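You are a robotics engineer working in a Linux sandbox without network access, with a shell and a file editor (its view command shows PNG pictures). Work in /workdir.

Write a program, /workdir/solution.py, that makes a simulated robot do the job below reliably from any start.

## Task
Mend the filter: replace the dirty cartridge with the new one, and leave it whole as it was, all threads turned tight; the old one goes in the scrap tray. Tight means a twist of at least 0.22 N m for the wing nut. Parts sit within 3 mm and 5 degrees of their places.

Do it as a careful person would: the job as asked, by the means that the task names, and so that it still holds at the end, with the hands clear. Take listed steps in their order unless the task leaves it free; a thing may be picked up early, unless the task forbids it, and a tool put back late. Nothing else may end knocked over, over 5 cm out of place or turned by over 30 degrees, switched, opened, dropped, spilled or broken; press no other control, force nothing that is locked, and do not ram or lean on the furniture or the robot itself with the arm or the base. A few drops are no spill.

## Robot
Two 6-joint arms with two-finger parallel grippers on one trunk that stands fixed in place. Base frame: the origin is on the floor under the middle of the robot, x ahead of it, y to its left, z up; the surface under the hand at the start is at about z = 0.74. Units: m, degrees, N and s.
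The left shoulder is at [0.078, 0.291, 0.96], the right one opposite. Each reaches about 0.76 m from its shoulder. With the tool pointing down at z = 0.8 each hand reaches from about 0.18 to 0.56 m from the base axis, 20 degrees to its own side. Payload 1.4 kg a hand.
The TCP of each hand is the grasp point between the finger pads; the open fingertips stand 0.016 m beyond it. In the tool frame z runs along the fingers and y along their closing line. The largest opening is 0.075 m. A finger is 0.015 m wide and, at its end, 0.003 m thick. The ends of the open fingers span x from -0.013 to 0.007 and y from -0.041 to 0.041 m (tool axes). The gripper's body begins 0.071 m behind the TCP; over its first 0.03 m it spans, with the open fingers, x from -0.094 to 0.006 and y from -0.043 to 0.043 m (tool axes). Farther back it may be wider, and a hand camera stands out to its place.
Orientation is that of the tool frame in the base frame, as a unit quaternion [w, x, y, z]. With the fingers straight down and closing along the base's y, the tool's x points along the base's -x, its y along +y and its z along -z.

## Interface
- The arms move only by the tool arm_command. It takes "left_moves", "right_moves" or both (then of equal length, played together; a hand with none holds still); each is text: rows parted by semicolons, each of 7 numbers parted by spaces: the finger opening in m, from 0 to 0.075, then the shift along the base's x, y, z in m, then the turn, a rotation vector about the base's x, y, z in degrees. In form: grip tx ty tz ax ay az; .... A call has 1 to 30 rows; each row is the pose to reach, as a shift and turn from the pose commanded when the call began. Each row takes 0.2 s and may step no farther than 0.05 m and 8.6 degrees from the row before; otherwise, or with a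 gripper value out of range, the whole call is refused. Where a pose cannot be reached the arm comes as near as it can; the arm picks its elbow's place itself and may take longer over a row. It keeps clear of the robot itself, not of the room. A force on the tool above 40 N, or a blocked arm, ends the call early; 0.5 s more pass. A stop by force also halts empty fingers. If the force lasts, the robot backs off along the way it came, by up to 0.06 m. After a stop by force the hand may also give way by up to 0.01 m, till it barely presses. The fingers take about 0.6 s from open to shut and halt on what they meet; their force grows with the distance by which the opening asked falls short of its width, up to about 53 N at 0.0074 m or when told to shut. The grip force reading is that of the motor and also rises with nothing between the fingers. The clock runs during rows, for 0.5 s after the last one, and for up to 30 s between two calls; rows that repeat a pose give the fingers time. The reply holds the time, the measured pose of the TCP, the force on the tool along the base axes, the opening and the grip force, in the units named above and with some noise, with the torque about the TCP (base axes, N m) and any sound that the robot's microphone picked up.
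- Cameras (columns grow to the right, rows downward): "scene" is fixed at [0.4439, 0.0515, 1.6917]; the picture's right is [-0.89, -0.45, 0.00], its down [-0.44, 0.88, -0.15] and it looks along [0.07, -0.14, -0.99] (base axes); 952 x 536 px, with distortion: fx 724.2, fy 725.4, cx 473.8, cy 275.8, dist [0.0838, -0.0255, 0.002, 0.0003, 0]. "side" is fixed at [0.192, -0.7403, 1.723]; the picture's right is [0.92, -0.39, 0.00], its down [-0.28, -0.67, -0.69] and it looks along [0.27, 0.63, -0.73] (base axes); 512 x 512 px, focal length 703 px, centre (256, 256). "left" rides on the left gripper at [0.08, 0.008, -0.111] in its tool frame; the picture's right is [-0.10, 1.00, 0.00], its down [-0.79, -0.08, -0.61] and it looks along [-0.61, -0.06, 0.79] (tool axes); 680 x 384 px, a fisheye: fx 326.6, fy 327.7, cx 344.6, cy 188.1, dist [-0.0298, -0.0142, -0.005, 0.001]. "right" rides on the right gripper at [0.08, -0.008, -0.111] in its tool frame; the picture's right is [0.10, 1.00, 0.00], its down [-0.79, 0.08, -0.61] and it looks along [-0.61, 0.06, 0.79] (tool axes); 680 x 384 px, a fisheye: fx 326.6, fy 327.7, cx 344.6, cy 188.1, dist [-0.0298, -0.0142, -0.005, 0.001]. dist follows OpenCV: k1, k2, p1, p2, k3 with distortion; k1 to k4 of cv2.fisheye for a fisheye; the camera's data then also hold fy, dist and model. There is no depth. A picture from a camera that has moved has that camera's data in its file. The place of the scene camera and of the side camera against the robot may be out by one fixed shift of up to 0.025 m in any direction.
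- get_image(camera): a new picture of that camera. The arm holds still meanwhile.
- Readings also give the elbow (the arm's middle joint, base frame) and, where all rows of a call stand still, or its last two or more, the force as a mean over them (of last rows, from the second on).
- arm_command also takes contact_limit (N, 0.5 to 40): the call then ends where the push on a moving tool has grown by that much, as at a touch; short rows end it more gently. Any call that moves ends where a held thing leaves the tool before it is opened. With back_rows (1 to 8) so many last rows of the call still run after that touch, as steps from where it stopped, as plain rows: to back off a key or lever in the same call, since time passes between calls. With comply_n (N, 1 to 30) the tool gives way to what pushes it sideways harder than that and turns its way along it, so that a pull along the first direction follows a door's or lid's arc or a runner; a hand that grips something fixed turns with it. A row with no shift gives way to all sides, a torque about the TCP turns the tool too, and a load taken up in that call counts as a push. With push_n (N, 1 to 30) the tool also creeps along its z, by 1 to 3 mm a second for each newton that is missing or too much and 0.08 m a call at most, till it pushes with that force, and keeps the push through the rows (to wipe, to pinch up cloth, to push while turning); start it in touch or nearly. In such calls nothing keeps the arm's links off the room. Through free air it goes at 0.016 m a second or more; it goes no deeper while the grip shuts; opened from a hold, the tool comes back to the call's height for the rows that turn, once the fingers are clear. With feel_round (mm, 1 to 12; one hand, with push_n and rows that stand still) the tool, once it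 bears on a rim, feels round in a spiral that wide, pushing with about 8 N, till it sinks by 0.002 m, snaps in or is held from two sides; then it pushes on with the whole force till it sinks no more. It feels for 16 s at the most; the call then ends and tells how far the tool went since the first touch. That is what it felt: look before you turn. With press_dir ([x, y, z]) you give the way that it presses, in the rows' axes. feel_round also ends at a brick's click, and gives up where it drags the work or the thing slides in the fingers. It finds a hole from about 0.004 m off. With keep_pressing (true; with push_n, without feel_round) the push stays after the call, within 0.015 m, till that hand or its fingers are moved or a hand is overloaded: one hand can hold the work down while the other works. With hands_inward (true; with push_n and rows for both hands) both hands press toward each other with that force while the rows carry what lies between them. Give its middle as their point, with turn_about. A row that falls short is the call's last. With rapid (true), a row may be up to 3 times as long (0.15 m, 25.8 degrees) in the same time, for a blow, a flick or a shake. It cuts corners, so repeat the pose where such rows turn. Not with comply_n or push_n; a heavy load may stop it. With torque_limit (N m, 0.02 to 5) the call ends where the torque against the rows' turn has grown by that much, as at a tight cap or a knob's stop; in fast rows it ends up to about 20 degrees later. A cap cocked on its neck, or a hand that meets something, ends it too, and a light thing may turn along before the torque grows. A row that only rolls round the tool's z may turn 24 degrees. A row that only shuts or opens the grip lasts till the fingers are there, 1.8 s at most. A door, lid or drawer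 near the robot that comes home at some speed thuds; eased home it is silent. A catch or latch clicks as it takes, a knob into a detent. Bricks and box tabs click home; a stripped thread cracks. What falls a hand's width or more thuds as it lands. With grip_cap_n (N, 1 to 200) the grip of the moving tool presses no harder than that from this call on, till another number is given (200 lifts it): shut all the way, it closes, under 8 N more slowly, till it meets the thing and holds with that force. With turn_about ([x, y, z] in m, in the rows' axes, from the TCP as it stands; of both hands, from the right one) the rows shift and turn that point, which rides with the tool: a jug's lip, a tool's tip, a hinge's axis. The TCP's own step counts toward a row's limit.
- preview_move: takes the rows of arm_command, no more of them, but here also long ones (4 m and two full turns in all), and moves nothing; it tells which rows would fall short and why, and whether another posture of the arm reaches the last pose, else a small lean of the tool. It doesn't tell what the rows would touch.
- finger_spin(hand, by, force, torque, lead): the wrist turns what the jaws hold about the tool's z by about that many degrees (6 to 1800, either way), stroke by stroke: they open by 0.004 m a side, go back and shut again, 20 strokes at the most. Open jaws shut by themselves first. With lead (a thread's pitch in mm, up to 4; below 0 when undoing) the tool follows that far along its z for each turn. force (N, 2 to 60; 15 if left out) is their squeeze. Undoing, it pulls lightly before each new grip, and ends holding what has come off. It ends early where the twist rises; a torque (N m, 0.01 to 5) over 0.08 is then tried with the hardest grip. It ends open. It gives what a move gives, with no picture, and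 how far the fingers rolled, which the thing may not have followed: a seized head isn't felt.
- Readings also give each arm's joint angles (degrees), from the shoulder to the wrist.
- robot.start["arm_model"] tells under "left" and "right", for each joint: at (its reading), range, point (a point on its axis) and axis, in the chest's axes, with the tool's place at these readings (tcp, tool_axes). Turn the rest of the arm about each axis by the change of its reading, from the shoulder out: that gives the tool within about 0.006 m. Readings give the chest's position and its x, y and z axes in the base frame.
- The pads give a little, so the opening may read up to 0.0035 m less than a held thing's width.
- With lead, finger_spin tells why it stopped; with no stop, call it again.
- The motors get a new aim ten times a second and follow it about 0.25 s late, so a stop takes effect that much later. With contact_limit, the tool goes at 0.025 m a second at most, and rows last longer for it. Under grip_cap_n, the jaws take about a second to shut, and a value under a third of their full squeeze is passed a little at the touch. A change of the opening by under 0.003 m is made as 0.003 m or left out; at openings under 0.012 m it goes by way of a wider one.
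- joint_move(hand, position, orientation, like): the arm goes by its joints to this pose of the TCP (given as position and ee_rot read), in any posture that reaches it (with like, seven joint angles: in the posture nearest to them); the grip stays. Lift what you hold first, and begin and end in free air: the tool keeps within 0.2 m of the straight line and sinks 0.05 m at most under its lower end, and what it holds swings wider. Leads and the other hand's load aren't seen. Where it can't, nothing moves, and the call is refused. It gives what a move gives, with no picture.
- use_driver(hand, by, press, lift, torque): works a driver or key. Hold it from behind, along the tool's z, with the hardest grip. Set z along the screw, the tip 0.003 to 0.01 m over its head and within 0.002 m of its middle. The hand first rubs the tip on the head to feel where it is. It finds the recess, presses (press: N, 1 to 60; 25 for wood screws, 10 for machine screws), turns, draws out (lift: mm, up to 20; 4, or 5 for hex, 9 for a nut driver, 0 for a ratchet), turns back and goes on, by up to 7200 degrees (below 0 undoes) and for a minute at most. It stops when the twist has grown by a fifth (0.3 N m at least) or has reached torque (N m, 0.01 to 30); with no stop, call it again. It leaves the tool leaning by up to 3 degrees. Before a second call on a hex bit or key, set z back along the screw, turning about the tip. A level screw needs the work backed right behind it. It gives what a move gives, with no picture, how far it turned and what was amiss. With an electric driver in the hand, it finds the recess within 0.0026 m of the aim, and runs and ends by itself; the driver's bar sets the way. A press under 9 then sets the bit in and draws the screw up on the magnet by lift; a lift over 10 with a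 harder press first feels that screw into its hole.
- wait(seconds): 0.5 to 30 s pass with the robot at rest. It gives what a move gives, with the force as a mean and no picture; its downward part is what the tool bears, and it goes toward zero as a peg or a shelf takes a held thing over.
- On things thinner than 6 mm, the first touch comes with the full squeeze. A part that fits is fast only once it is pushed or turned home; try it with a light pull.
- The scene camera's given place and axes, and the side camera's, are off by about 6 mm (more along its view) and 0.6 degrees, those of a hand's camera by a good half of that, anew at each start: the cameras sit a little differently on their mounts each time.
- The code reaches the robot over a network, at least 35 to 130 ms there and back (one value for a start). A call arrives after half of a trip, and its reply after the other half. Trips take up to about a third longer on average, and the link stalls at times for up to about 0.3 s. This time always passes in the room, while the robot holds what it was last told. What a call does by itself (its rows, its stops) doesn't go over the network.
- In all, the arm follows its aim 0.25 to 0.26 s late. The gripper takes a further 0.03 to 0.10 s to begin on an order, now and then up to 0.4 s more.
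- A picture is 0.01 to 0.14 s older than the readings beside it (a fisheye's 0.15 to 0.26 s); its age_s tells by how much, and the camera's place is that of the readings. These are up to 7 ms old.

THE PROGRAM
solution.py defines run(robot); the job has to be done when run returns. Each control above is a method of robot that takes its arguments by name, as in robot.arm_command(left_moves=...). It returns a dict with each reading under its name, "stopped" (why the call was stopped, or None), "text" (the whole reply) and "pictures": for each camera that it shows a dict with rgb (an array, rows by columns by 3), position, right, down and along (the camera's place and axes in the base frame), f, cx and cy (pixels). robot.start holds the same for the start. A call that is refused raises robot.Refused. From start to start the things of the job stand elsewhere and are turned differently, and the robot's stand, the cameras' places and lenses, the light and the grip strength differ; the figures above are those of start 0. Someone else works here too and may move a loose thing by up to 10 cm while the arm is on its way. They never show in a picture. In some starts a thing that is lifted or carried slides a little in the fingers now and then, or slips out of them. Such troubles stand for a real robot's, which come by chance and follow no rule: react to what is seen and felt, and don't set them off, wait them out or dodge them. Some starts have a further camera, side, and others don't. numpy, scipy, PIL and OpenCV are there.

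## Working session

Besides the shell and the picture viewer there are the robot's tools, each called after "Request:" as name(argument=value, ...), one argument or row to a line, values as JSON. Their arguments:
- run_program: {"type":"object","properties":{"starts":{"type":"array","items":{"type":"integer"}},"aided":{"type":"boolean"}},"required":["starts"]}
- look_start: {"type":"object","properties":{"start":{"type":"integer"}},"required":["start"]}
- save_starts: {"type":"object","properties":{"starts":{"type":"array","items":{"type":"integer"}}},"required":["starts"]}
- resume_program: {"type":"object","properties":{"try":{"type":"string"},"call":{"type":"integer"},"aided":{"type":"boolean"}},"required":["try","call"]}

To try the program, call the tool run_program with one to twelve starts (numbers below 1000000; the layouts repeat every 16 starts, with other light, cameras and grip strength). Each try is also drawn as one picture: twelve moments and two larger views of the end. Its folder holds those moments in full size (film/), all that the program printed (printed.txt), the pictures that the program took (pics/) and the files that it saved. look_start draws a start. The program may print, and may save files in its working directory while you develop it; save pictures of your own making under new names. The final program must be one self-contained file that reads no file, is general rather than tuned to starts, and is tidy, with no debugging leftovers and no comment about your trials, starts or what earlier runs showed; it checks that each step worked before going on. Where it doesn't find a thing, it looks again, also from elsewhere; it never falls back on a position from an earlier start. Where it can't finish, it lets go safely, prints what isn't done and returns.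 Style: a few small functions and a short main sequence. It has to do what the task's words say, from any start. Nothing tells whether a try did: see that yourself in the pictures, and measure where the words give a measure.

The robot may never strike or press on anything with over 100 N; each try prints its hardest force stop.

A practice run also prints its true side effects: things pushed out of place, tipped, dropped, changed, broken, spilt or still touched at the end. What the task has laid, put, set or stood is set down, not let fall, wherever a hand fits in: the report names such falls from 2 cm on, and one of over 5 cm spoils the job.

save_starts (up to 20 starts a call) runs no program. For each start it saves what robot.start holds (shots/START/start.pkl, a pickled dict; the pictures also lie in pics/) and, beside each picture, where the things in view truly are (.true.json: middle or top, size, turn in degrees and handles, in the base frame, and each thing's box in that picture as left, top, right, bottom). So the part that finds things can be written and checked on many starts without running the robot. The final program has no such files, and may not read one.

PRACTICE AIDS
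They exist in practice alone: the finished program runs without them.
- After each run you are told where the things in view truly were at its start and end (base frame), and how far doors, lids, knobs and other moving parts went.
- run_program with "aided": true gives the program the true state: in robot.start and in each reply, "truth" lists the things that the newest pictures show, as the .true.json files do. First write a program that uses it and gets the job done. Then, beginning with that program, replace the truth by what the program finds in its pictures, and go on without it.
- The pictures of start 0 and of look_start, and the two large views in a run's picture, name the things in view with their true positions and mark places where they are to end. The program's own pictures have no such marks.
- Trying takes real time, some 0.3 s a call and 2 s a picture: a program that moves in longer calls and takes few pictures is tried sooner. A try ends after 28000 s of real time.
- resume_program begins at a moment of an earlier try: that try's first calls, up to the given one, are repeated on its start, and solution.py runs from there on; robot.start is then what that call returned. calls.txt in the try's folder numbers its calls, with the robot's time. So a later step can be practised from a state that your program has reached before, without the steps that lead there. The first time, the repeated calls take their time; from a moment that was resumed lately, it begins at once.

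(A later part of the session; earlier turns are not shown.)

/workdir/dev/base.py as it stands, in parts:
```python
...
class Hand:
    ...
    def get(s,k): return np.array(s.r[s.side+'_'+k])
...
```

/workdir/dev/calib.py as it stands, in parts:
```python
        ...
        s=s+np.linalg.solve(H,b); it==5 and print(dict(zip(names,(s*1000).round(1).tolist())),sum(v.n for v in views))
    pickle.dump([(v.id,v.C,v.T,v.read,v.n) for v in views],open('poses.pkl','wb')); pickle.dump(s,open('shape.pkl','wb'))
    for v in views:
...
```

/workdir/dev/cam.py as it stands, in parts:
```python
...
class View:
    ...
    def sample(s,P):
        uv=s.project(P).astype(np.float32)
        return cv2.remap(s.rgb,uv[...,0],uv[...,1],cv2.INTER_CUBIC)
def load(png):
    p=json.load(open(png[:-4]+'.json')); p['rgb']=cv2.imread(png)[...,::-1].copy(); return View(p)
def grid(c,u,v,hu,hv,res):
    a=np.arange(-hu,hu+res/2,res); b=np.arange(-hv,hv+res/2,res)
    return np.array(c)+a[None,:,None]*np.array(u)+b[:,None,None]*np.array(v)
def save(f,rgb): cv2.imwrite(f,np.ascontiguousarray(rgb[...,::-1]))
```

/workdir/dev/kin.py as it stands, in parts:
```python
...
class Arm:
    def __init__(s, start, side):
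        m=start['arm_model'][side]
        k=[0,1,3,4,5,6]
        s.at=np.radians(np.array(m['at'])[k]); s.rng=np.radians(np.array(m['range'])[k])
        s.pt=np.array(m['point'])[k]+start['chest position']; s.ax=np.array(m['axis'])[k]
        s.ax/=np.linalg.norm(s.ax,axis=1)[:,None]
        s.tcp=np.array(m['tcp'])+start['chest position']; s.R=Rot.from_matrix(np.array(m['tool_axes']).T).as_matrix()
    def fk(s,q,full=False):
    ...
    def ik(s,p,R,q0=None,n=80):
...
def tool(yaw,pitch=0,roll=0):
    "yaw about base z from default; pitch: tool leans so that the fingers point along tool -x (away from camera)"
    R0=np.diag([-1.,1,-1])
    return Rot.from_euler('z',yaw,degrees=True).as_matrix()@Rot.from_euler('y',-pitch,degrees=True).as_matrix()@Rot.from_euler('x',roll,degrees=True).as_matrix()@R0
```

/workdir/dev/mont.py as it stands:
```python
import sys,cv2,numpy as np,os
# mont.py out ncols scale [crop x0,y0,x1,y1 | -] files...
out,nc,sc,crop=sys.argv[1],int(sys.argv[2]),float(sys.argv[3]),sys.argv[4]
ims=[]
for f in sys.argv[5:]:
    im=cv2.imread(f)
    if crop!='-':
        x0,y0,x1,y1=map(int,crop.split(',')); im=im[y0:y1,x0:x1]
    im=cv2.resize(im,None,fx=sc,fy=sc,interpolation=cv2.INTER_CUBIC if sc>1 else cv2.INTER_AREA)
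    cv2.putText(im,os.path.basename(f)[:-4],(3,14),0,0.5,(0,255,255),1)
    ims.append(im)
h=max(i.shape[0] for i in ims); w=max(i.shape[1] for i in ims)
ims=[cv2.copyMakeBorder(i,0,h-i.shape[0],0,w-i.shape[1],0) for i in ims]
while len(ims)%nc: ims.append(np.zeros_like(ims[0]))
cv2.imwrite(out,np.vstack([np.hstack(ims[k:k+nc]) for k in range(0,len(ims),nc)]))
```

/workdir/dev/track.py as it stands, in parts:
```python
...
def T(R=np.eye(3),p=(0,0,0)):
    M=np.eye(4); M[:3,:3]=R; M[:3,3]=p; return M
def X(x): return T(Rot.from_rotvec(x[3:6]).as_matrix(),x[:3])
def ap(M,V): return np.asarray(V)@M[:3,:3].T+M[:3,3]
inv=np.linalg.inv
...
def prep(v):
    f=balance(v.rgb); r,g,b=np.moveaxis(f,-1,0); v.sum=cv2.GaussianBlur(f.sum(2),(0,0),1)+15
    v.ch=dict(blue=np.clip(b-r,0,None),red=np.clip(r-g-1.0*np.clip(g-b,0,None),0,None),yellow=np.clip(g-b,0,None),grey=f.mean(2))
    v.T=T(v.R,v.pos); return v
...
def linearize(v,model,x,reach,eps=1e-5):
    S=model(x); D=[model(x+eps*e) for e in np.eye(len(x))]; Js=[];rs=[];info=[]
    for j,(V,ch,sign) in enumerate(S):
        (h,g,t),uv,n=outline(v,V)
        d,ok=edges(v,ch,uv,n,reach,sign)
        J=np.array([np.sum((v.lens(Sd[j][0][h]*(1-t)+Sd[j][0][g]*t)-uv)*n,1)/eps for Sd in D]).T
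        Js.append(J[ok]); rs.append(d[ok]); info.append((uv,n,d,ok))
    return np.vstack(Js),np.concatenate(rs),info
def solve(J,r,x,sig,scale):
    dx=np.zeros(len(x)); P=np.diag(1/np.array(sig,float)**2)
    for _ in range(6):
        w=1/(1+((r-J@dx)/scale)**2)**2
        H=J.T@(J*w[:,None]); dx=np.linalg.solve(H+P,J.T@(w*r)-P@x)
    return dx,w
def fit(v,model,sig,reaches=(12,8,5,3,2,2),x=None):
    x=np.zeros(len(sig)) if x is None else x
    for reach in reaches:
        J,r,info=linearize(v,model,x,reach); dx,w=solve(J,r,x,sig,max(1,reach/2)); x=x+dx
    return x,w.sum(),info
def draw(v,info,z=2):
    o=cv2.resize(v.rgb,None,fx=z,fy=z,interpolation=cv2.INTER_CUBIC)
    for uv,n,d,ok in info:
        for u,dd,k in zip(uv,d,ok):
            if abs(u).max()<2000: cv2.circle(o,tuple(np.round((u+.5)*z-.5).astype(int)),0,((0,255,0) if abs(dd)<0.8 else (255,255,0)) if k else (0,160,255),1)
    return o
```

```bash
cd /workdir/dev; cat > fing.py <<'E'
from track import *
np.set_printoptions(precision=2,suppress=True,linewidth=200)
P0=dict(z0=16,xa=4,xb=-4,t0=3,xc=6,xd=-13,t1=9,g=0.3,xe=-9)
names=list(P0)
def fingers(s,w):
    p=dict(zip(names,s)); S=[]
    for a in(-1,1):
        V=[[p['xa'],0,p['z0']],[p['xb'],0,p['z0']],[p['xa'],p['t0'],p['z0']],[p['xb'],p['t0'],p['z0']],[p['xe'],0,0.008],
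           [p['xc'],p['g'],-0.012],[p['xd'],p['g'],-0.012],[p['xc'],p['t1'],-0.012]]
        S.append(((np.array(V)+[0,w/2,0])*[1,a,1],'grey',-1))
    return S
def readT(r,cam):
    q=r[cam+'_ee_rot']; return T(Rot.from_quat([*q[1:],q[0]]).as_matrix(),r[cam+'_position'])
views=[]; M={'left':[],'right':[]}
for i in range(36):
    st=pickle.load(open(f'../shots/{i}/start.pkl','rb'))
    for cam in M:
        v=prep(View(st['pictures'][cam])); v.w=st[cam+'_opening']; v.cam=cam; v.i=i; M[cam].append(inv(readT(st,cam))@v.T); views.append(v)
for cam in M:
    A=np.array(M[cam]); M[cam]=T(Rot.from_matrix(A[:,:3,:3]).mean().as_matrix(),A[:,:3,3].mean(0)); print(cam,M[cam][:3,3]*1000,A[:,:3,3].std(0)*1000,Rot.from_matrix(M[cam][:3,:3]).as_rotvec(degrees=True))
s=np.array(list(P0.values()))*1e-3; s0=s.copy(); sig=np.array([.003]*3+[.005]*3)
for it in range(8):
    H=np.eye(len(s))/.002**2; b=H@(s0-s)
    for v in views:
        S=fingers(s,v.w)
        best=None
        for y0 in ((-.004,0,.004) if it in(0,3) else (None,)):
            x0=v.x if y0 is None else np.array([0,y0,0,0,0,0.])
            res=fit(v,lambda x:[(ap(inv(M[v.cam]@X(x)),V),c,g) for V,c,g in S],sig,(16,12,8,5,3,2) if y0 is not None else (3,2),x0)
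            if best is None or res[1]>best[1]: best=res
        v.x,v.n,v.info=best
        if v.n<60: continue
        J,r,_=linearize(v,lambda x:[(ap(inv(M[v.cam]@X(v.x+x[:6])),V),c,g) for V,c,g in fingers(s+x[6:],v.w)],np.zeros(6+len(s)),2)
        w=1/(1+r**2)**2; A=J.T@(J*w[:,None]); g=J.T@(w*r); A[:6,:6]+=np.diag(1/sig**2); g[:6]-=v.x/sig**2
        K=A[6:,:6]@inv(A[:6,:6]); H+=A[6:,6:]-K@A[:6,6:]; b+=g[6:]-K@g[:6]
    s=s+np.linalg.solve(H,b)
    Xs=np.array([v.x for v in views if v.n>60]); print(dict(zip(names,(s*1000).round(1).tolist())),len(Xs),np.mean([v.n for v in views]).round(),Xs.mean(0)*1000,Xs.std(0)*1000)
print([(v.i,v.cam,int(v.n)) for v in views if v.n<70]); print([v.x*1000 for v in views[:6]])
save('/tmp/a.png',np.vstack([np.hstack([draw(v,v.info,3)[350:700,650:1450] for v in views[k:k+2]]) for k in (0,2)]))
E
python3 fing.py; python3 - <<'E'
from kin import *
np.set_printoptions(precision=0,suppress=True,linewidth=200)
st=pickle.load(open('../shots/0/start.pkl','rb')); a=Arm(st,'left')
for pitch in (20,30):
    for z in (0.885,):
        for yaw in range(-150,91,30):
            q,e=a.ik(np.array([0.5,0.05,z]),tool(yaw,pitch),np.radians([30,45,60,45,90,yaw+30]))
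            print(pitch,z,yaw,np.degrees(q),round(e*1000))
E
```

```text
left [  80.31    7.89 -110.52] [0.5  0.4  0.26] [-28.47 -31.34  91.74]
right [  80.33   -7.87 -110.16] [0.39 0.39 0.35] [-30.59 -27.7   81.1 ]
{'z0': 16.0, 'xa': 4.0, 'xb': -4.0, 't0': 3.0, 'xc': 6.0, 'xd': -13.0, 't1': 9.0, 'g': 0.3, 'xe': -9.0} 0 39.0 nan nan
{'z0': 16.0, 'xa': 4.0, 'xb': -4.0, 't0': 3.0, 'xc': 6.0, 'xd': -13.0, 't1': 9.0, 'g': 0.3, 'xe': -9.0} 0 39.0 nan nan
{'z0': 16.0, 'xa': 4.0, 'xb': -4.0, 't0': 3.0, 'xc': 6.0, 'xd': -13.0, 't1': 9.0, 'g': 0.3, 'xe': -9.0} 0 39.0 nan nan
{'z0': 16.0, 'xa': 4.0, 'xb': -4.0, 't0': 3.0, 'xc': 6.0, 'xd': -13.0, 't1': 9.0, 'g': 0.3, 'xe': -9.0} 0 39.0 nan nan
{'z0': 16.0, 'xa': 4.0, 'xb': -4.0, 't0': 3.0, 'xc': 6.0, 'xd': -13.0, 't1': 9.0, 'g': 0.3, 'xe': -9.0} 0 39.0 nan nan
{'z0': 16.0, 'xa': 4.0, 'xb': -4.0, 't0': 3.0, 'xc': 6.0, 'xd': -13.0, 't1': 9.0, 'g': 0.3, 'xe': -9.0} 0 39.0 nan nan
{'z0': 16.0, 'xa': 4.0, 'xb': -4.0, 't0': 3.0, 'xc': 6.0, 'xd': -13.0, 't1': 9.0, 'g': 0.3, 'xe': -9.0} 0 39.0 nan nan
{'z0': 16.0, 'xa': 4.0, 'xb': -4.0, 't0': 3.0, 'xc': 6.0, 'xd': -13.0, 't1': 9.0, 'g': 0.3, 'xe': -9.0} 0 40.0 nan nan
[(0, 'left', 36), (0, 'right', 39), (1, 'left', 37), (1, 'right', 40), (2, 'left', 33), (2, 'right', 33), (3, 'left', 40), (3, 'right', 40), (4, 'left', 37), (4, 'right', 42), (5, 'left', 41), (5, 'right', 42), (6, 'left', 41), (6, 'right', 43), (7, 'left', 38), (7, 'right', 41), (8, 'left', 36), (8, 'right', 36), (9, 'left', 38), (9, 'right', 37), (10, 'left', 43), (10, 'right', 36), (11, 'left', 38), (11, 'right', 39), (12, 'left', 38), (12, 'right', 40), (13, 'left', 42), (13, 'right', 40), (14, 'left', 38), (14, 'right', 39), (15, 'left', 43), (15, 'right', 41), (16, 'left', 43), (16, 'right', 41), (17, 'left', 37), (17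, 'right', 36), (18, 'left', 39), (18, 'right', 40), (19, 'left', 37), (19, 'right', 37), (20, 'left', 42), (20, 'right', 43), (21, 'left', 37), (21, 'right', 44), (22, 'left', 38), (22, 'right', 41), (23, 'left', 40), (23, 'right', 40), (24, 'left', 35), (24, 'right', 36), (25, 'left', 38), (25, 'right', 42), (26, 'left', 36), (26, 'right', 36), (27, 'left', 42), (27, 'right', 39), (28, 'left', 40), (28, 'right', 41), (29, 'left', 31), (29, 'right', 41), (30, 'left', 40), (30, 'right', 38), (31, 'left', 32), (31, 'right', 39), (32, 'left', 35), (32, 'right', 41), (33, 'left', 46), (33, 'right', 39), (34, 'left', 43), (34, 'right', 35), (35, 'left', 43), (35, 'right', 35)]
[array([ 2.97,  1.29, -2.05, -2.03,  0.5 , -4.27]), array([ 0.77, -3.47,  1.02, -0.37,  0.77,  1.69]), array([ 2.34,  0.34,  1.59, -1.7 , -0.17, -3.14]), array([-1.05, -2.51, -2.77, -0.74,  0.55,  3.42]), array([ 4.19,  0.98,  1.63, -1.98,  1.49, -0.51]), array([-1.84, -1.1 , -2.45, -1.54,  0.13,  1.85])]
20 0.885 -150 [  28.   62.   26.   88.   72. -118.] 89
20 0.885 -120 [ 28.  68.  19.  88.  70. -92.] 30
20 0.885 -90 [ 28.  54.  46.  70.  72. -60.] 0
20 0.885 -60 [ 29.  49.  57.  57.  80. -30.] 0
20 0.885 -30 [30. 47. 60. 53. 90. -0.] 0
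20 0.885 0 [ 30.  49.  57.  57. 100.  29.] 0
20 0.885 30 [ 31.  54.  46.  70. 107.  60.] 0
20 0.885 60 [ 31.  67.  21.  88. 110.  91.] 25
20 0.885 90 [ 31.  62.  26.  88. 108. 118.] 88
30 0.885 -150 [  25.   73.   26.   88.   65. -118.] 152
30 0.885 -120 [ 25.  70.  16.  88.  60. -96.] 46
30 0.885 -90 [ 25.  48.  59.  59.  63. -62.] 0
30 0.885 -60 [ 27.  39.  75.  40.  74. -30.] 0
30 0.885 -30 [30. 37. 80. 33. 90. -0.] 0
30 0.885 0 [ 32.  39.  75.  40. 106.  29.] 0
30 0.885 30 [ 34.  48.  60.  59. 117.  61.] 0
30 0.885 60 [ 35.  70.  17.  88. 120.  95.] 43
30 0.885 90 [ 34.  73.  26.  88. 115. 118.] 150/workdir/dev/fing.py:37: RuntimeWarning: Mean of empty slice.
  Xs=np.array([v.x for v in views if v.n>60]); print(dict(zip(names,(s*1000).round(1).tolist())),len(Xs),np.mean([v.n for v in views]).round(),Xs.mean(0)*1000,Xs.std(0)*1000)
numpy/_core/_methods.py:144: RuntimeWarning: invalid value encountered in scalar divide
  ret = ret.dtype.type(ret / rcount)
numpy/_core/_methods.py:222: RuntimeWarning: Degrees of freedom <= 0 for slice
  ret = _var(a, axis=axis, dtype=dtype, out=out, ddof=ddof,
numpy/_core/_methods.py:180: RuntimeWarning: invalid value encountered in divide
  arrmean = um.true_divide(arrmean, div, out=arrmean,
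numpy/_core/_methods.py:214: RuntimeWarning: invalid value encountered in scalar divide
  ret = ret.dtype.type(ret / rcount)
```

View /tmp/a.png

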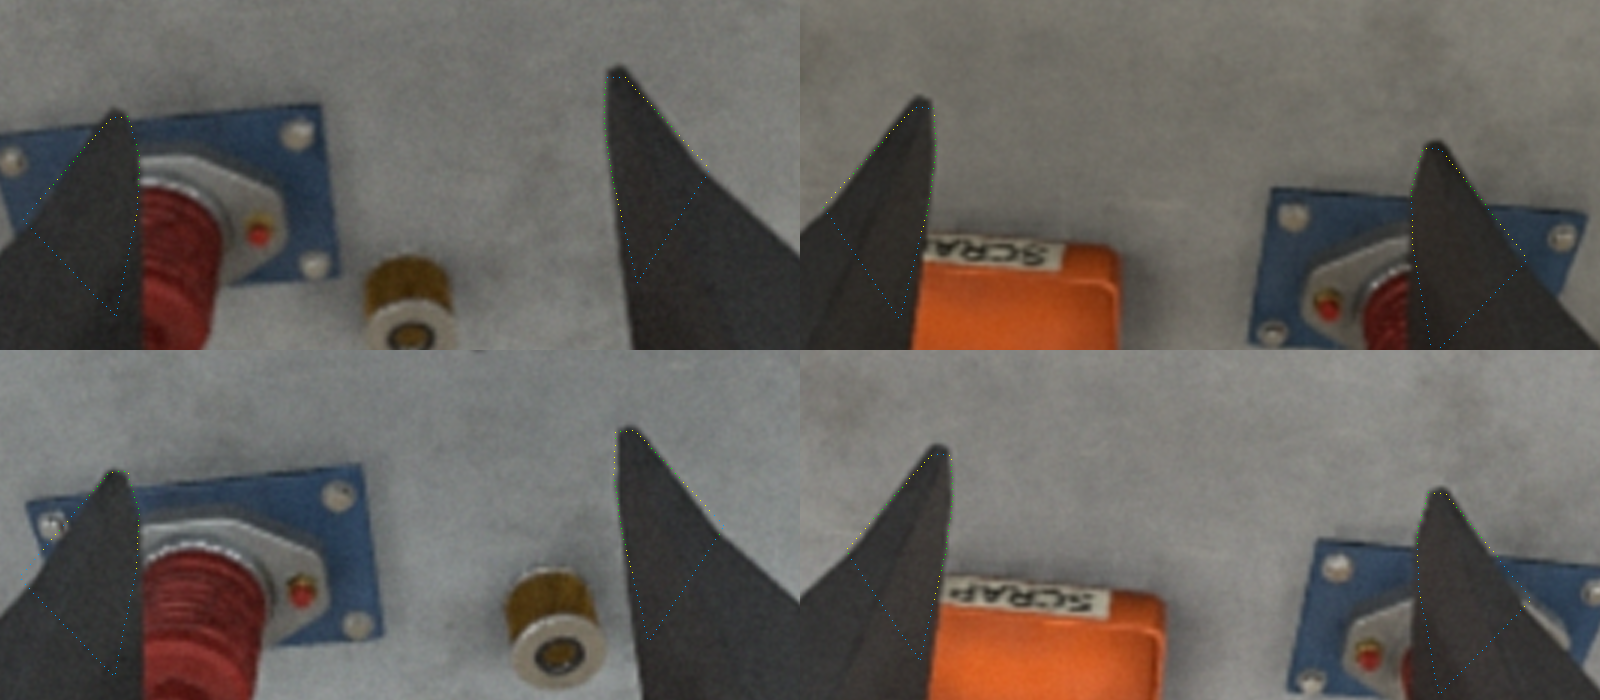

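```bash
cd /workdir/dev; sed -i 's/v.n<60/v.n<30/; s/v.n>60/v.n>30/; s/v.n<70/v.n<40/; s/range(8)/range(10)/' fing.py; python3 fing.py | tail -4; python3 - <<'E'
from track import *
P=pickle.load(open('poses.pkl','rb')); ims=[]
for id,C,Tc,read,n in P:
    if id in [(2,2,'left'),(2,3,'left'),(2,8,'left'),(2,9,'left'),(2,12,'left'),(2,24,'right'),(2,26,'right'),(1,8,'left')]:
        tag,cam,r=pickle.load(open(f'../runs/003_start{id[0]}/log.pkl','rb'))[id[1]]
        v=View(r['pictures'][cam]); v.pos=C[:3,3]; v.R=C[:3,:3]
        c=np.array([0,0,0.12]); d=c-v.pos; el=np.degrees(np.arctan2(-d[2],np.hypot(*d[:2]))); az=np.degrees(np.arctan2(d[1],d[0]))
        u=np.array([d[1],-d[0],0]); u/=np.linalg.norm(u)
        if abs(az)<15: u=np.array([0,-1.,0])
        if el>50: u=np.array([0,-1.,0]); w=[-1,0,0]
        else: w=[0,0,-1]
        o=v.sample(grid(c,u,w,0.025,0.025,0.000125)); o=(255*(o/255.)**0.7).astype(np.uint8)
        for k in range(0,401,40): o[k,:8]=255; o[:8,k]=255
        cv2.putText(o,f'el{el:.0f} az{az:.0f}',(20,30),0,0.6,(0,255,255),1); ims.append(o)
save('/tmp/a.png',np.vstack([np.hstack(ims[:4]),np.hstack(ims[4:8])]))
E
```

```text
{'z0': 16.8, 'xa': 6.4, 'xb': -4.2, 't0': 2.8, 'xc': 6.9, 'xd': -29.2, 't1': 7.5, 'g': 0.6, 'xe': -13.1} 72 126.0 [ 0.06 -0.79  0.14  0.21  0.24 -0.04] [1.96 2.04 4.29 1.15 1.18 2.3 ]
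{'z0': 16.8, 'xa': 6.4, 'xb': -4.2, 't0': 2.8, 'xc': 6.9, 'xd': -29.2, 't1': 7.5, 'g': 0.6, 'xe': -13.1} 72 126.0 [ 0.06 -0.78  0.13  0.19  0.24 -0.04] [1.96 2.04 4.29 1.15 1.17 2.32]
[]
[array([ 2.76,  0.18, -1.16, -1.24,  0.72, -1.06]), array([ 0.99, -4.21,  1.87,  1.45,  0.51, -1.1 ]), array([ 1.69, -1.41,  2.21,  0.34,  1.21, -0.34]), array([-0.62, -3.4 , -2.2 ,  1.42, -0.02, -2.83]), array([ 3.9 ,  0.15,  3.04, -0.56,  2.65,  2.69]), array([-1.46, -2.76, -0.79,  1.48, -1.08,  0.86])]
```

View /tmp/a.png

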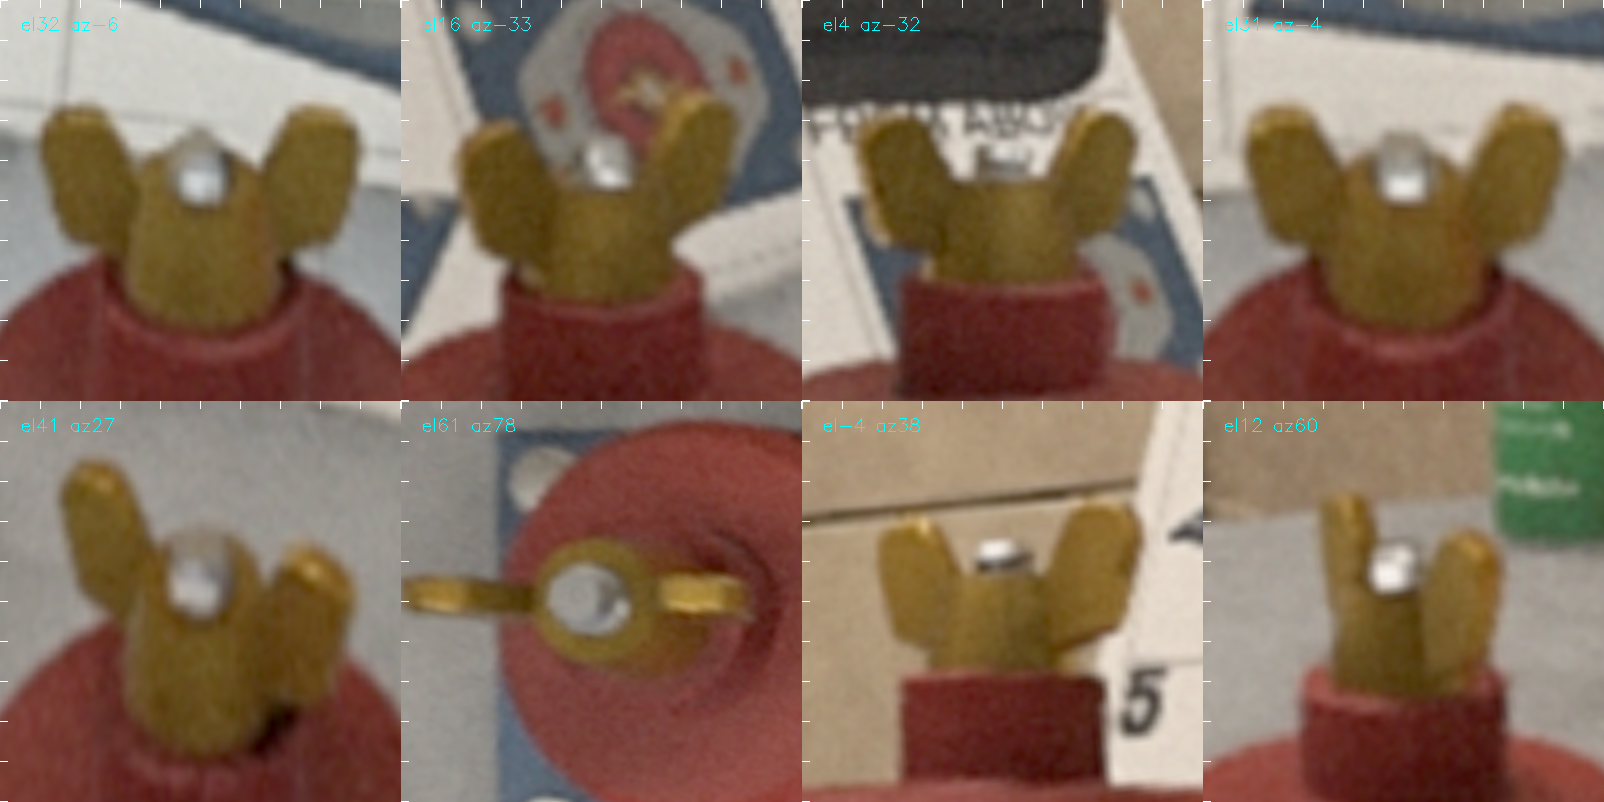

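```bash
cd /workdir/dev; cat > core.py <<'E'
import cv2
import numpy as np
from scipy import ndimage
from scipy.spatial import ConvexHull
from scipy.spatial.transform import Rotation

inv = np.linalg.inv
MM = 0.001
TABLE_Z = 0.74
OPEN = 0.075


class Trouble(Exception):
    """A step did not work."""


# ---------------------------------------------------------------- poses

def pose(position=(0, 0, 0), turn=(0, 0, 0)):
    """4x4 pose from a position and a rotation vector (radians) or matrix."""
    m = np.eye(4)
    turn = np.array(turn, float)
    m[:3, :3] = cv2.Rodrigues(turn)[0] if turn.ndim == 1 else turn
    m[:3, 3] = position
    return m


def nudge(x):
    return pose(x[:3], x[3:6])


def turn_of(m):
    return Rotation.from_matrix(m[:3, :3]).as_rotvec()


def gap(a, b):
    """Shift and turn that take pose a to pose b."""
    return np.r_[b[:3, 3] - a[:3, 3], turn_of(b @ inv(a))]


def shifted(m, d):
    """Pose m moved by a shift and turned about its own origin."""
    return pose(m[:3, 3] + d[:3], pose(turn=d[3:])[:3, :3] @ m[:3, :3])


def apply(m, points):
    return np.asarray(points) @ m[:3, :3].T + m[:3, 3]


def upright(position, yaw=0.0):
    return pose(position, (0, 0, np.radians(yaw)))


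def raised(m, dz):
    return pose((0, 0, dz)) @ m


def grasp(height, pitch):
    """Tool pose, leaning by pitch, that holds an upright axis at this height."""
    lean = pose((0, 0, height), (0, np.radians(180 - pitch), 0))
    return lean @ pose((0.003, 0, -0.003))


# ---------------------------------------------------------------- shapes

def lathe(profile, centre=(0, 0), n=40):
    """Corners of a round body from (radius, height) pairs in mm."""
    a = np.arange(n) * 2 * np.pi / n
    return MM * np.vstack([np.c_[centre[0] + r * np.cos(a), centre[1] + r * np.sin(a), np.full(n, z)]
                           for r, z in profile])


def prism(corners, z0, z1):
    """Corners of a prism that is symmetric in x and y, from one quadrant in mm."""
    return MM * np.array([[a * x, b * y, z] for x, y in corners
                          for a in (-1, 1) for b in (-1, 1) for z in (z0, z1)])


def placed(m, solids):
    return [(apply(m, corners), colour, sign) for corners, colour, sign in solids]


def fingers(opening):
    tip = MM * np.array([[6.4, 0, 16.8], [-4.2, 0, 16.8], [6.4, 2.8, 16.8], [-4.2, 2.8, 16.8],
                         [-13.1, 0, 8], [6.9, 0.6, -12], [-29.2, 0.6, -12], [6.9, 7.5, -12]])
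    return [((tip + [0, opening / 2, 0]) * [1, s, 1], "grey", -1) for s in (-1, 1)]


BASE = ([(prism([(51.5, 85)], 0, 5.2), "blue", 1),
         (prism([(41.7, 21.7), (18.5, 58.4), (12.6, 62.2)], 5.2, 21.9), "blue", -1)]
        + [(lathe([(8.4, 5.2), (8.4, 6.7), (6.2, 10.8)], (a * 39.2, b * 72.7), 16), "blue", -1)
           for a in (-1, 1) for b in (-1, 1)]
        + [(lathe([(4.4, 27.5), (4.4, 33)], (0, b * 50.7), 16), "red", 1) for b in (-1, 1)])
COVER = [(lathe([(30.6, 0), (32.5, 12), (32.5, 56.5), (28.4, 66)]), "red", 1),
         (lathe([(12.7, 66), (12.7, 80.7)]), "red", 1)]
WING = [(8, 3), (16, 5.5), (20, 16), (18, 20), (13, 20), (8, 12)]
NUT = ([(lathe([(9.5, 0), (7.5, 12)], n=24), "yellow", 1)]
       + [(MM * np.array([[x, s * y, z] for y, z in WING for x in (-2, 2)]), "yellow", 1) for s in (-1, 1)])


# ---------------------------------------------------------------- pictures

class View:
    """One picture with its lens, its pose and its colour channels."""
    LEAST = {"blue": 0.08, "red": 0.15, "yellow": 0.12}

    def __init__(self, picture):
        axes = np.array([picture["right"], picture["down"], picture["along"]]).T
        self.pose = pose(picture["position"], Rotation.from_matrix(axes).as_matrix())
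        self.focal = np.array([picture["f"], picture.get("fy", picture["f"])])
        self.centre = np.array([picture["cx"], picture["cy"]])
        self.fisheye = picture.get("model") == "fisheye"
        self.dist = np.array(picture.get("dist", np.zeros(5)), float)
        rgb = picture["rgb"].astype(np.float32)
        total = rgb.sum(2) + 1
        plain = (total > 150) & (rgb.max(2) < 245) & (np.ptp(rgb, axis=2) < 0.09 * total)
        if plain.sum() > 1000:
            rgb *= 110 / np.median(total[plain]) / np.median(rgb[plain] / total[plain, None], axis=0)
        self.rgb = rgb
        r, g, b = np.moveaxis(rgb, -1, 0)
        yellow = np.maximum(g - b, 0)
        self.channel = {"blue": np.maximum(b - r, 0), "red": np.maximum(r - g - yellow, 0),
                        "yellow": yellow, "grey": rgb.mean(2)}
        self.total = cv2.GaussianBlur(rgb.sum(2), (0, 0), 1) + 15

    def mask(self, colour):
        return cv2.GaussianBlur(self.channel[colour], (0, 0), 0.8) > self.LEAST[colour] * self.total

    def lens(self, points):
        """Pixels of points given in the camera's frame."""
        x, y, z = np.moveaxis(points, -1, 0)
        k = self.dist
        if self.fisheye:
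            r = np.hypot(x, y) + 1e-12
            t = np.arctan2(r, z)
            gain = t * np.polyval([k[3], k[2], k[1], k[0], 1], t * t) / r
            u, v = x * gain, y * gain
        else:
            x, y = x / z, y / z
            r2 = np.minimum(x * x + y * y, 1.5)
            gain = np.polyval([k[4], k[1], k[0], 1], r2)
            u = x * gain + 2 * k[2] * x * y + k[3] * (r2 + 2 * x * x)
            v = y * gain + k[2] * (r2 + 2 * y * y) + 2 * k[3] * x * y
        return np.stack([u, v], -1) * self.focal + self.centre

    def outline(self, corners):
        """Points along a convex body's outline: blend of corners, pixel, outward normal."""
        middle = corners.mean(0) / np.linalg.norm(corners.mean(0))
        across = np.cross(middle, [0, 1, 0])
        flat = np.c_[corners @ across, corners @ np.cross(middle, across)]
        first = ConvexHull(flat / np.maximum(corners @ middle, 1e-3)[:, None]).vertices
        second = np.roll(first, -1)
        length = np.linalg.norm(self.lens(corners[first]) - self.lens(corners[second]), axis=1) + 1e-9
        start = np.r_[0, np.cumsum(length)]
        along = np.linspace(0, start[-1], int(np.clip(start[-1] / 2, 4, 600)) + 2)[1:-1]
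        i = np.searchsorted(start, along) - 1
        first, second, t = first[i], second[i], ((along - start[i]) / length[i])[:, None]

        def blend(c, ahead=0.0):
            return self.lens(c[first] * (1 - t - ahead) + c[second] * (t + ahead))

        pixels = blend(corners)
        normal = (blend(corners, 0.01) - pixels)[:, ::-1] * [1, -1]
        normal /= np.linalg.norm(normal, axis=1)[:, None] + 1e-12
        return blend, pixels, normal * np.sign(np.sum(normal * (pixels - pixels.mean(0))))

    def edges(self, colour, sign, pixels, normal, reach):
        """Distance along each normal to the colour's edge, and whether there is one."""
        steps = np.arange(-reach - 3, reach + 3.01, 0.5)
        where = (pixels[:, None] + steps[None, :, None] * normal[:, None]).astype(np.float32)
        value, total = (cv2.remap(image, where[..., 0], where[..., 1], cv2.INTER_LINEAR, borderValue=np.nan)
                        for image in (self.channel[colour], self.total))
        slope = np.nan_to_num(-2 * sign * ndimage.gaussian_filter1d(value, 2, axis=1, order=1))
        row, k = np.arange(len(slope)), slope[:, 6:-6].argmax(1) + 6
        a, b, c = slope[row, k - 1], slope[row, k], slope[row, k + 1]
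        found = (b > 3) & (b >= a) & (b >= c) & np.isfinite(value).all(1)
        if colour in self.LEAST:
            inner, outer = ((value / total)[row, k + s * sign] for s in (-5, 5))
            found &= (inner > self.LEAST[colour]) & (outer < 0.45 * inner)
        return steps[k] + 0.25 * (a - c) / np.minimum(a - 2 * b + c, -1e-6), found

    def offset(self, solids, reach):
        """Shift in pixels that best lays the solids (camera frame) over their colours."""
        label = np.zeros(self.total.shape, np.uint8)
        colours = sorted({colour for _, colour, _ in solids})
        for corners, colour, sign in solids:
            area = np.round(self.outline(corners)[1]).astype(np.int32)
            cv2.fillPoly(label, [area], (colours.index(colour) + 1) * (sign > 0))
        score = sum(cv2.matchTemplate(np.pad(self.mask(colour) * np.float32(2) - 1, reach),
                                      (label == i + 1).astype(np.float32), cv2.TM_CCORR)
                    for i, colour in enumerate(colours))
        return np.array(np.unravel_index(score.argmax(), score.shape))[::-1] - reach

    def from_above(self, mask, height, centre, half, step=0.002):
        """The mask laid on a level plane, and the place of each of its cells."""
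        ticks = np.arange(-half, half, step)
        x, y = np.meshgrid(centre[0] + ticks, centre[1] + ticks)
        points = np.dstack([x, y, np.full_like(x, height)])
        where = self.lens(apply(inv(self.pose), points)).astype(np.float32)
        return cv2.remap(mask.astype(np.float32), where[..., 0], where[..., 1], cv2.INTER_LINEAR), points


def fit(view, model, cov, reaches=(10, 6, 4, 2, 2), offset=None):
    """Parameters, near zero within cov, that lay the outlines of model(x) on the picture's edges.

    Returns them with their covariance and the number of outline points that found their edge.
    """
    x, prior = np.zeros(len(cov)), inv(cov)
    for reach in reaches:
        varied = [model(x + 1e-5 * e) for e in np.eye(len(x))]
        slopes, misses = [], []
        for i, (corners, colour, sign) in enumerate(model(x)):
            blend, pixels, normal = view.outline(corners)
            shift = np.zeros(2) if offset is None else offset
            miss, found = view.edges(colour, sign, pixels + shift, normal, reach)
            slope = np.array([np.sum((blend(v[i][0]) - pixels) * normal, 1) for v in varied]).T / 1e-5
            slopes.append(slope[found])
            misses.append((miss + normal @ shift)[found])
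        slope, miss = np.vstack(slopes), np.concatenate(misses)
        weight = np.ones(len(miss))
        for _ in range(8):
            info = prior + slope.T @ (slope * weight[:, None]) / 2
            step = np.linalg.solve(info, slope.T @ (weight * miss) / 2 - prior @ x)
            weight = 1 / (1 + ((miss - slope @ step) / max(1, reach / 2)) ** 2) ** 2
        x, offset = x + step, None
    return x, inv(info), weight.sum()


def spread(*pairs):
    """Diagonal covariance from (standard deviation, count) pairs."""
    return np.diag(np.concatenate([np.full(n, s * s) for s, n in pairs]))


def rectangles(view, mask, height, centre, half):
    """Centre, long side, short side and yaw of the short side of each patch of a mask."""
    plan, points = view.from_above(mask, height, centre, half)
    label, count = ndimage.label(ndimage.binary_closing(plan > 0.5, iterations=2))
    for i in range(1, count + 1):
        middle, (a, b), angle = cv2.minAreaRect(points[label == i][:, :2].astype(np.float32))
        yield np.array(middle), max(a, b), min(a, b), (angle + (90 if a > b else 0) + 90) % 180 - 90


def find_plate(view):
    for middle, long, short, yaw in rectangles(view, view.mask("blue"), TABLE_Z + 0.005, (0.45, 0), 0.5):
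        if abs(long - 0.17) < 0.015 and abs(short - 0.103) < 0.012:
            return upright((*middle, TABLE_Z), yaw)


# ---------------------------------------------------------------- hands

class Hand:
    """An arm that learns, from its camera, where it truly is in the filter's frame.

    Its error has 18 numbers: joint offsets, the filter's place and the camera's seat.
    """

    def __init__(self, robot, side):
        self.robot, self.side, self.grip = robot, side, OPEN
        model, chest = robot.start["arm_model"][side], np.array(robot.start["chest position"])
        used = [i for i, (low, high) in enumerate(model["range"]) if high > low]
        self.zero, self.range = (np.radians(model[key])[used] for key in ("at", "range"))
        self.points, self.axes = np.array(model["point"])[used] + chest, np.array(model["axis"])[used]
        self.axes /= np.linalg.norm(self.axes, axis=1)[:, None]
        self.tool = pose(chest + model["tcp"], Rotation.from_matrix(np.array(model["tool_axes"]).T).as_matrix())
        self.joints = self.zero
        self.note(robot.start)
        self.aim = self.joints
        self.seat = inv(self.chain(self.joints)[0]) @ View(robot.start["pictures"][side]).pose
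        self.site = np.eye(4)
        self.error = np.zeros(18)
        self.cov = spread((0.012, 3), (0.06, 1), (0.025, 2), (0.03, 3), (0.006, 2), (0.05, 1),
                          (0.0025, 2), (0.005, 1), (0.006, 3))

    def chain(self, joints):
        """Tool pose in the base frame at these joint angles, and its Jacobian."""
        m, points, axes = np.eye(4), [], []
        for point, axis, angle in zip(self.points, self.axes, joints - self.zero):
            points.append(apply(m, point))
            axes.append(m[:3, :3] @ axis)
            m = m @ pose(point, axis * angle) @ pose(-point)
        m = m @ self.tool
        return m, np.vstack([np.cross(axes, m[:3, 3] - points).T, np.transpose(axes)])

    def solve(self, target, joints):
        """Joint angles for a tool pose in the base frame, and how far they miss it."""
        scale = np.array([1, 1, 1, 0.2, 0.2, 0.2])
        for _ in range(40):
            m, jacobian = self.chain(joints)
            miss, jacobian = gap(m, target) * scale, jacobian * scale[:, None]
            if np.linalg.norm(miss) < 1e-5:
                break
            step = np.linalg.solve(jacobian.T @ jacobian + 1e-5 * np.eye(6), jacobian.T @ miss)
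            joints = np.clip(joints + np.clip(step, -0.3, 0.3), self.range[:, 0] - 0.1, self.range[:, 1] + 0.1)
        return joints, np.linalg.norm(miss)

    def note(self, reply):
        self.reply = reply
        w, *v = self.reading("ee_rot")
        self.joints = self.solve(pose(self.reading("position"), Rotation.from_quat([*v, w]).as_matrix()),
                                 self.joints)[0]
        return reply

    def reading(self, name):
        return np.array(self.reply[f"{self.side}_{name}"])

    def frame(self, error):
        """The base frame, seen from the filter's."""
        return nudge(error[6:12]) @ inv(self.site)

    def where(self, error=None):
        error = self.error if error is None else error
        return self.frame(error) @ self.chain(self.joints + error[:6])[0]

    def camera(self, error):
        return self.where(error) @ self.seat @ nudge(error[12:])

    def heading(self, position):
        """Yaw, in the filter's frame, from the shoulder to a place."""
        d = np.array(position[:2]) - apply(self.frame(self.error), self.points[0])[:2]
        return np.degrees(np.arctan2(d[1], d[0]))

    def look(self, landmarks=BASE, first=False, empty=True):
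        """Take a picture, and learn from the landmarks and fingertips in it."""
        view = View(self.robot.get_image(camera=self.side)["pictures"][self.side])
        self.joints = self.solve(view.pose @ inv(self.seat), self.joints)[0]
        tips = fingers(self.reading("opening")) if empty and not first else []

        def model(x):
            error = self.error + x
            return placed(inv(self.camera(error)), landmarks) + placed(inv(self.seat @ nudge(error[12:])), tips)

        cov = self.cov + spread((0.0012, 6), (0.0004, 3), (0, 9))
        offset = view.offset(model(np.zeros(18)), 90) if first else None
        x, cov, view.support = fit(view, model, cov, (14, 10, 6, 4, 2, 2), offset)
        self.error, self.cov = self.error + x, cov
        view.pose = self.camera(self.error)
        return view

    def joints_for(self, target, joints):
        true, miss = self.solve(inv(self.frame(self.error)) @ target, joints + self.error[:6])
        if miss > 0.002:
            raise Trouble(f"the {self.side} hand does not reach {target[:3, 3].round(3)}")
        return true - self.error[:6]

    def send(self, path, **options):
        """Play a list of joint aims as rows."""
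        start = self.chain(self.aim)[0]
        rows = [gap(start, self.chain(q)[0]) * [1, 1, 1, *np.degrees([1, 1, 1])] for q in path]
        text = ";".join(" ".join(f"{v:.5f}" for v in (self.grip, *row)) for row in rows)
        self.note(self.robot.arm_command(**{f"{self.side}_moves": text}, **options))
        self.aim = self.joints if self.reply["stopped"] else path[-1]
        return self.reply["stopped"]

    def move(self, target, step=0.025, angle=6.0, **options):
        start, joints = self.where(), self.joints
        d = gap(start, target)
        n = int(np.ceil(max(np.linalg.norm(d[:3]) / step, np.degrees(np.linalg.norm(d[3:])) / angle, 1)))
        path = [joints := self.joints_for(shifted(start, d * k / n), joints) for k in range(1, n + 1)]
        for i in range(0, n, 29):
            stopped = self.send(path[i:i + 29] + path[i:i + 29][-1:], **options)
            if stopped:
                return stopped

    def set_grip(self, opening, **options):
        self.grip = opening
        return self.send([self.aim] * 2, **options)
E
cat > dbg.py <<'E'

# ---- development harness (not part of the final program)
import pickle, time
np.set_printoptions(precision=2,suppress=True,linewidth=200)
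DBG=dict(n=0,log=[],truth={})
def overlay(view,solids,z=2):
    o=cv2.resize(np.clip(view.rgb*1.25,0,255).astype(np.uint8),None,fx=z,fy=z,interpolation=cv2.INTER_CUBIC)
    for c,col,sg in solids:
        _,uv,n=view.outline(c); d,ok=view.edges(col,sg,uv,n,2)
        for u,dd,k in zip(uv,d,ok):
            if abs(u).max()<2000: cv2.circle(o,tuple(np.round((u+.5)*z-.5).astype(int)),0,((0,255,0) if abs(dd)<0.8 else (255,255,0)) if k else (0,160,255),1)
    return o
def snap(view,solids=(),tag=''):
    DBG['n']+=1
    cv2.imwrite(f"d{DBG['n']:03d}_{tag}.jpg",overlay(view,placed(inv(view.pose),solids))[...,::-1],[1,92])
def keep(view,tag,**kw):
    DBG['log'].append(dict(tag=tag,pic=view.picture,pose=view.pose.copy(),**kw))
_vi=View.__init__
def _vinit(self,picture):
    _vi(self,picture); self.picture=picture
View.__init__=_vinit
def truth(reply,name):
    for t in reply.get('truth',[]) or []:
        if t['name']==name: return (np.array(t['centre'])*1000).round(0).tolist(),t['yaw'],t['tilt']
def dump(): pickle.dump(DBG['log'],open('log.pkl','wb'))
E
cat > exp.py <<'E'
def run(robot):
    try: main(robot)
    finally: dump()
def main(robot):
    L,R=Hand(robot,'left'),Hand(robot,'right')
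    site=find_plate(View(robot.start['pictures']['scene'])); print(site[:3,3]*1000,np.degrees(turn_of(site)))
    L.site=R.site=site
    y0=L.heading((0,0))
    marks=BASE+placed(pose((0,0,0.03)),COVER)
    def stand(yaw,back,h,pitch): return upright((0,0,0),yaw)@pose((-back,0,0))@grasp(h,pitch)
    for k,(dy,back,h,p) in enumerate([(0,.10,.19,15),(0,.08,.15,22),(-40,.05,.17,15),(45,.05,.17,15),(0,.04,.15,22)]):
        L.move(stand(y0+dy,back,h,p)); v=L.look(marks,first=k==0)
        print(k,round(v.support),np.degrees(L.error[:6]),L.error[6:9]*1000,np.degrees(L.error[9:12]),L.error[12:15]*1000,gap(stand(y0+dy,back,h,p),L.where())[:3]*1000)
    snap(v,marks+placed(L.where(),fingers(.075))+placed(pose((0,0,.111)),NUT),'cal')
    rng=np.random.default_rng(0); rec=[]
    c=stand(y0,0.02,0.175,22); d=np.zeros(3)
    for k in range(70):
        d=np.clip(d+rng.normal(size=3)*rng.choice([0.001,0.002,0.008]),-.015,.015)
        L.move(pose(d)@c); rec.append(np.r_[L.aim,L.joints,L.reading('wrist_force'),L.reading('torque')])
    np.save('rec.npy',np.array(rec))
    def settle(t,n=3):
        L.move(t)
        for _ in range(n):
            e=L.joints_for(t,L.joints)-L.joints; L.send([L.aim+0.8*e]*2)
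        print('settle',gap(t,L.where())[:3]*1000)
    yaw=0.0
    for k in range(4):
        y=(-75+0) if k else 0
        h=0.126 if k%2==0 else 0.1265
        y=-90 if k else 0
        G=lambda yy,dz=0: upright((0,0,dz),yy)@grasp(h,22)
        if k==0: y=0; turn=20
        elif k==1: y=-70; turn=90
        else: y=-70; turn=90
        settle(G(y,0.03),0); v=L.look(marks); 
        settle(G(y)); v=L.look(marks); snap(v,marks+placed(upright((0,0,.111),yaw),NUT),'pre')
        L.set_grip(0,grip_cap_n=30); print('grip',L.reading('opening'),L.reading('finger_force'),L.reading('wrist_force'),L.reading('torque'))
        v=L.look(marks,empty=False); snap(v,marks,'shut')
        for j in range(1,4):
            st=L.move(G(y+turn*j/3),angle=4); print('  turn',st,L.reading('opening'),L.reading('wrist_force'),L.reading('torque'),gap(G(y+turn*j/3),L.where())*[1000,1000,1000,57,57,57],[l for l in L.reply['text'].split('\n') if 'sound' in l or 'hear' in l])
        L.set_grip(0.06); r=robot.get_image(camera='left'); print(truth(r,'wing nut')); yaw+=turn
        L.move(raised(L.where(),0.03))
E
cat > mk.sh <<'E'
#!/bin/bash
cd /workdir/dev; cat core.py dbg.py ${1:-exp.py} > ../solution.py; python3 -m py_compile ../solution.py
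E
chmod +x mk.sh; ./mk.sh
```

```text
(no output)
```

Request:
run_program(
  starts=[0],
  aided=true,
)

```text
start 0: the program ran to its end; ended at 168 s after 140 calls; force stops 0; side effects: none; picture: runs/005_start0/film.png
truly, at the start (base frame, m): new cartridge middle [0.562, 0.168, 0.762], turned -121.0 degrees; finned filter cover middle [0.5, 0.05, 0.81], turned -90.0 degrees; wing nut middle [0.5, 0.05, 0.861], turned -90.0 degrees; scrap top [0.55, -0.18, 0.744], turned -90.0 degrees; front sprocket middle [0.28, 0.17, 0.748], turned -78.0 degrees; smallest silver gear middle [0.34, 0.29, 0.749], turned -94.0 degrees; scrap tray middle [0.55, -0.18, 0.756], turned -90.0 degrees
truly, at the end (base frame, m): new cartridge middle [0.562, 0.168, 0.762], turned -121.0 degrees; finned filter cover middle [0.5, 0.05, 0.81], turned -178.0 degrees; wing nut middle [0.5, 0.05, 0.861], turned -19.0 degrees; scrap top [0.55, -0.18, 0.744], turned -90.0 degrees; scrap tray middle [0.55, -0.18, 0.756], turned -90.0 degrees; front sprocket middle [0.28, 0.17, 0.748], turned -78.0 degrees; leaflet middle [0.798, 0.068, 0.873], turned -76.0 degrees; smallest silver gear middle [0.34, 0.29, 0.749], turned -94.0 degrees
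[506.  57. 740.] [0. 0. 0.]
0 339 [-0.17  0.16  0.13  3.52  0.22  0.35] [19.26 14.63  2.14] [0.01 0.05 1.18] [0.16 0.05 0.15] [ 4.53 23.92 -0.59]
1 514 [-0.18 -0.03  0.16  4.16  0.13  0.52] [21.07 12.33 -2.41] [ 0.05 -0.05  0.99] [ 2.19  0.61 -1.16] [ 0.08  0.04 -5.56]
2 403 [-0.14  0.07  0.58  3.92 -0.07  0.5 ] [22.92 11.43  0.37] [ 0.1  -0.11  1.01] [ 1.77  0.04 -1.13] [-1.73 -0.74  0.55]
3 552 [-0.11  0.19  0.62  3.84  0.08  0.67] [22.88 10.55  1.54] [ 0.13 -0.11  0.9 ] [ 1.84 -0.13 -1.15] [ 0.32 -0.21  1.23]
4 471 [-0.06  0.09  0.78  3.98  0.14  0.98] [23.5   9.04  0.9 ] [ 0.04 -0.12  0.61] [ 1.85 -0.18 -1.14] [-2.79  0.08 -1.88]
settle [-0.98 -1.34  0.92]
settle [ 0.25  0.98 -0.58]
grip 0.0385 26.0 [-2.8  1.5 -0.1] [-0.03 -0.02  0.05]
  turn None 0.0385 [-0.8  0.6 -0.8] [ 0.12  0.18 -0.11] [ 0.59 -0.2  -1.66 -0.37 -0.47 -1.1 ] []
  turn None 0.0385 [-4.2  3.5 -1.1] [-0.13 -0.03 -0.11] [ 0.26 -0.74 -1.91 -0.49 -0.03 -0.56] []
  turn None 0.0385 [-2.6  2.3 -0.2] [-0.23 -0.04 -0.05] [ 0.29 -0.49 -1.85 -0.38  0.12 -0.06] []
([500.0, 50.0, 861.0], -70.0, 0)
settle [ 0.55 -0.09  1.99]
settle [-0.42  0.08 -1.95]
grip 0.0248 31.5 [ 0.4 -0.2  2.4] [0.08 0.08 0.01]
  turn None 0.0248 [ 0.7 -0.1 -0.6] [ 0.   -0.05 -0.06] [ 0.96 -0.89 -3.52 -0.11  0.45 -0.23] []
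  turn None 0.0248 [-3.   2.5 -1.8] [-0.07 -0.04 -0.12] [ 0.51 -0.57 -3.31 -0.25  0.3  -0.61] []
  turn None 0.0248 [-3.3  1.1 -2.1] [-0.1  -0.02 -0.07] [ 0.62 -0.39 -3.11 -0.31  0.25 -0.38] []
([500.0, 50.0, 861.0], -17.0, 0)
settle [-0.14  0.33  0.71]
settle [-0.12 -0.37 -0.55]
grip 0.0248 31.5 [ 2.3 -1.7 -0.2] [-0.05 -0.02 -0.04]
  turn None 0.0248 [ 2.2 -1.1 -0.4] [-0.03  0.06 -0.08] [ 0.44 -1.36 -1.66 -0.02  0.39 -0.66] []
  turn None 0.0248 [ 2.9 -1.3  0.2] [ 0.02 -0.02  0.01] [ 0.14 -0.54 -1.95 -0.18 -0.2  -0.31] []
  turn None 0.0248 [ 1.7 -0.6 -0.2] [ 0.02  0.04 -0.06] [-0.14 -1.26 -1.59 -0.44  0.09 -0.58] []
([500.0, 50.0, 861.0], -18.0, 0)
settle [-0.19 -0.    0.69]
settle [ 0.66 -0.87 -0.44]
grip 0.0244 31.1 [-10.6   6.4   0.3] [-0.07 -0.08 -0.08]
  turn None 0.0244 [ 2.1 -0.8 -0.5] [-0.06 -0.04 -0.08] [ 0.62 -0.79 -0.66 -0.43  0.32 -0.36] []
  turn None 0.0244 [-3.   2.6  0.4] [-0.07 -0.01 -0.09] [-0.39 -0.31 -0.68 -0.2   0.04 -0.42] []
  turn None 0.0244 [-10.3   8.1   0.5] [-0.24 -0.06 -0.14] [-0.46 -0.89 -0.65 -0.23  0.23 -0.2 ] []
([500.0, 50.0, 861.0], -19.0, 0)
```

```bash
cd /workdir/runs/005_start0; ls; python3 /workdir/dev/mont.py /tmp/a.png 3 1 420,100,940,560 d001* d002* d003* d004* d005* d007*; python3 - <<'E'
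import numpy as np
np.set_printoptions(precision=2,suppress=True,linewidth=200)
r=np.load('rec.npy'); aim=np.degrees(r[:,:6]); q=np.degrees(r[:,6:12]); lag=aim-q; dq=np.diff(q,axis=0,prepend=q[:1])
for j in range(6):
    up=dq[:,j]>0.1; dn=dq[:,j]<-0.1; 
    print(j,'up',lag[up,j].mean().round(2),lag[up,j].std().round(2),up.sum(),'down',lag[dn,j].mean().round(2),lag[dn,j].std().round(2),dn.sum(),'still',lag[~up&~dn,j].min().round(2),lag[~up&~dn,j].max().round(2))
import matplotlib; matplotlib.use('Agg'); import matplotlib.pyplot as plt
f,a=plt.subplots(2,3,figsize=(13,6))
for j in range(6): a.flat[j].plot(np.diff(aim[:,j])+lag[:-1,j],lag[1:,j],'.'); a.flat[j].grid()
plt.savefig('/tmp/b.png')
E
```

```text
calls.txt
d001_cal.jpg
d002_pre.jpg
d003_shut.jpg
d004_pre.jpg
d005_shut.jpg
d006_pre.jpg
d007_shut.jpg
d008_pre.jpg
d009_shut.jpg
film
film.png
log.pkl
pics
printed.txt
rec.npy
solution.py
0 up 0.05 0.12 27 down -0.17 0.14 20 still -0.22 0.28
1 up 0.34 0.22 25 down -0.45 0.26 17 still -0.71 0.56
2 up 0.09 0.44 23 down -0.25 0.39 34 still -0.61 0.77
3 up 0.25 0.27 26 down -0.14 0.36 23 still -0.59 0.39
4 up -0.02 0.11 13 down -0.11 0.14 9 still -0.35 0.17
5 up 0.15 0.12 21 down -0.21 0.13 16 still -0.3 0.44Traceback (most recent call last):
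  File "<stdin>", line 7, in <module>
ModuleNotFoundError: No module named 'matplotlib'
```

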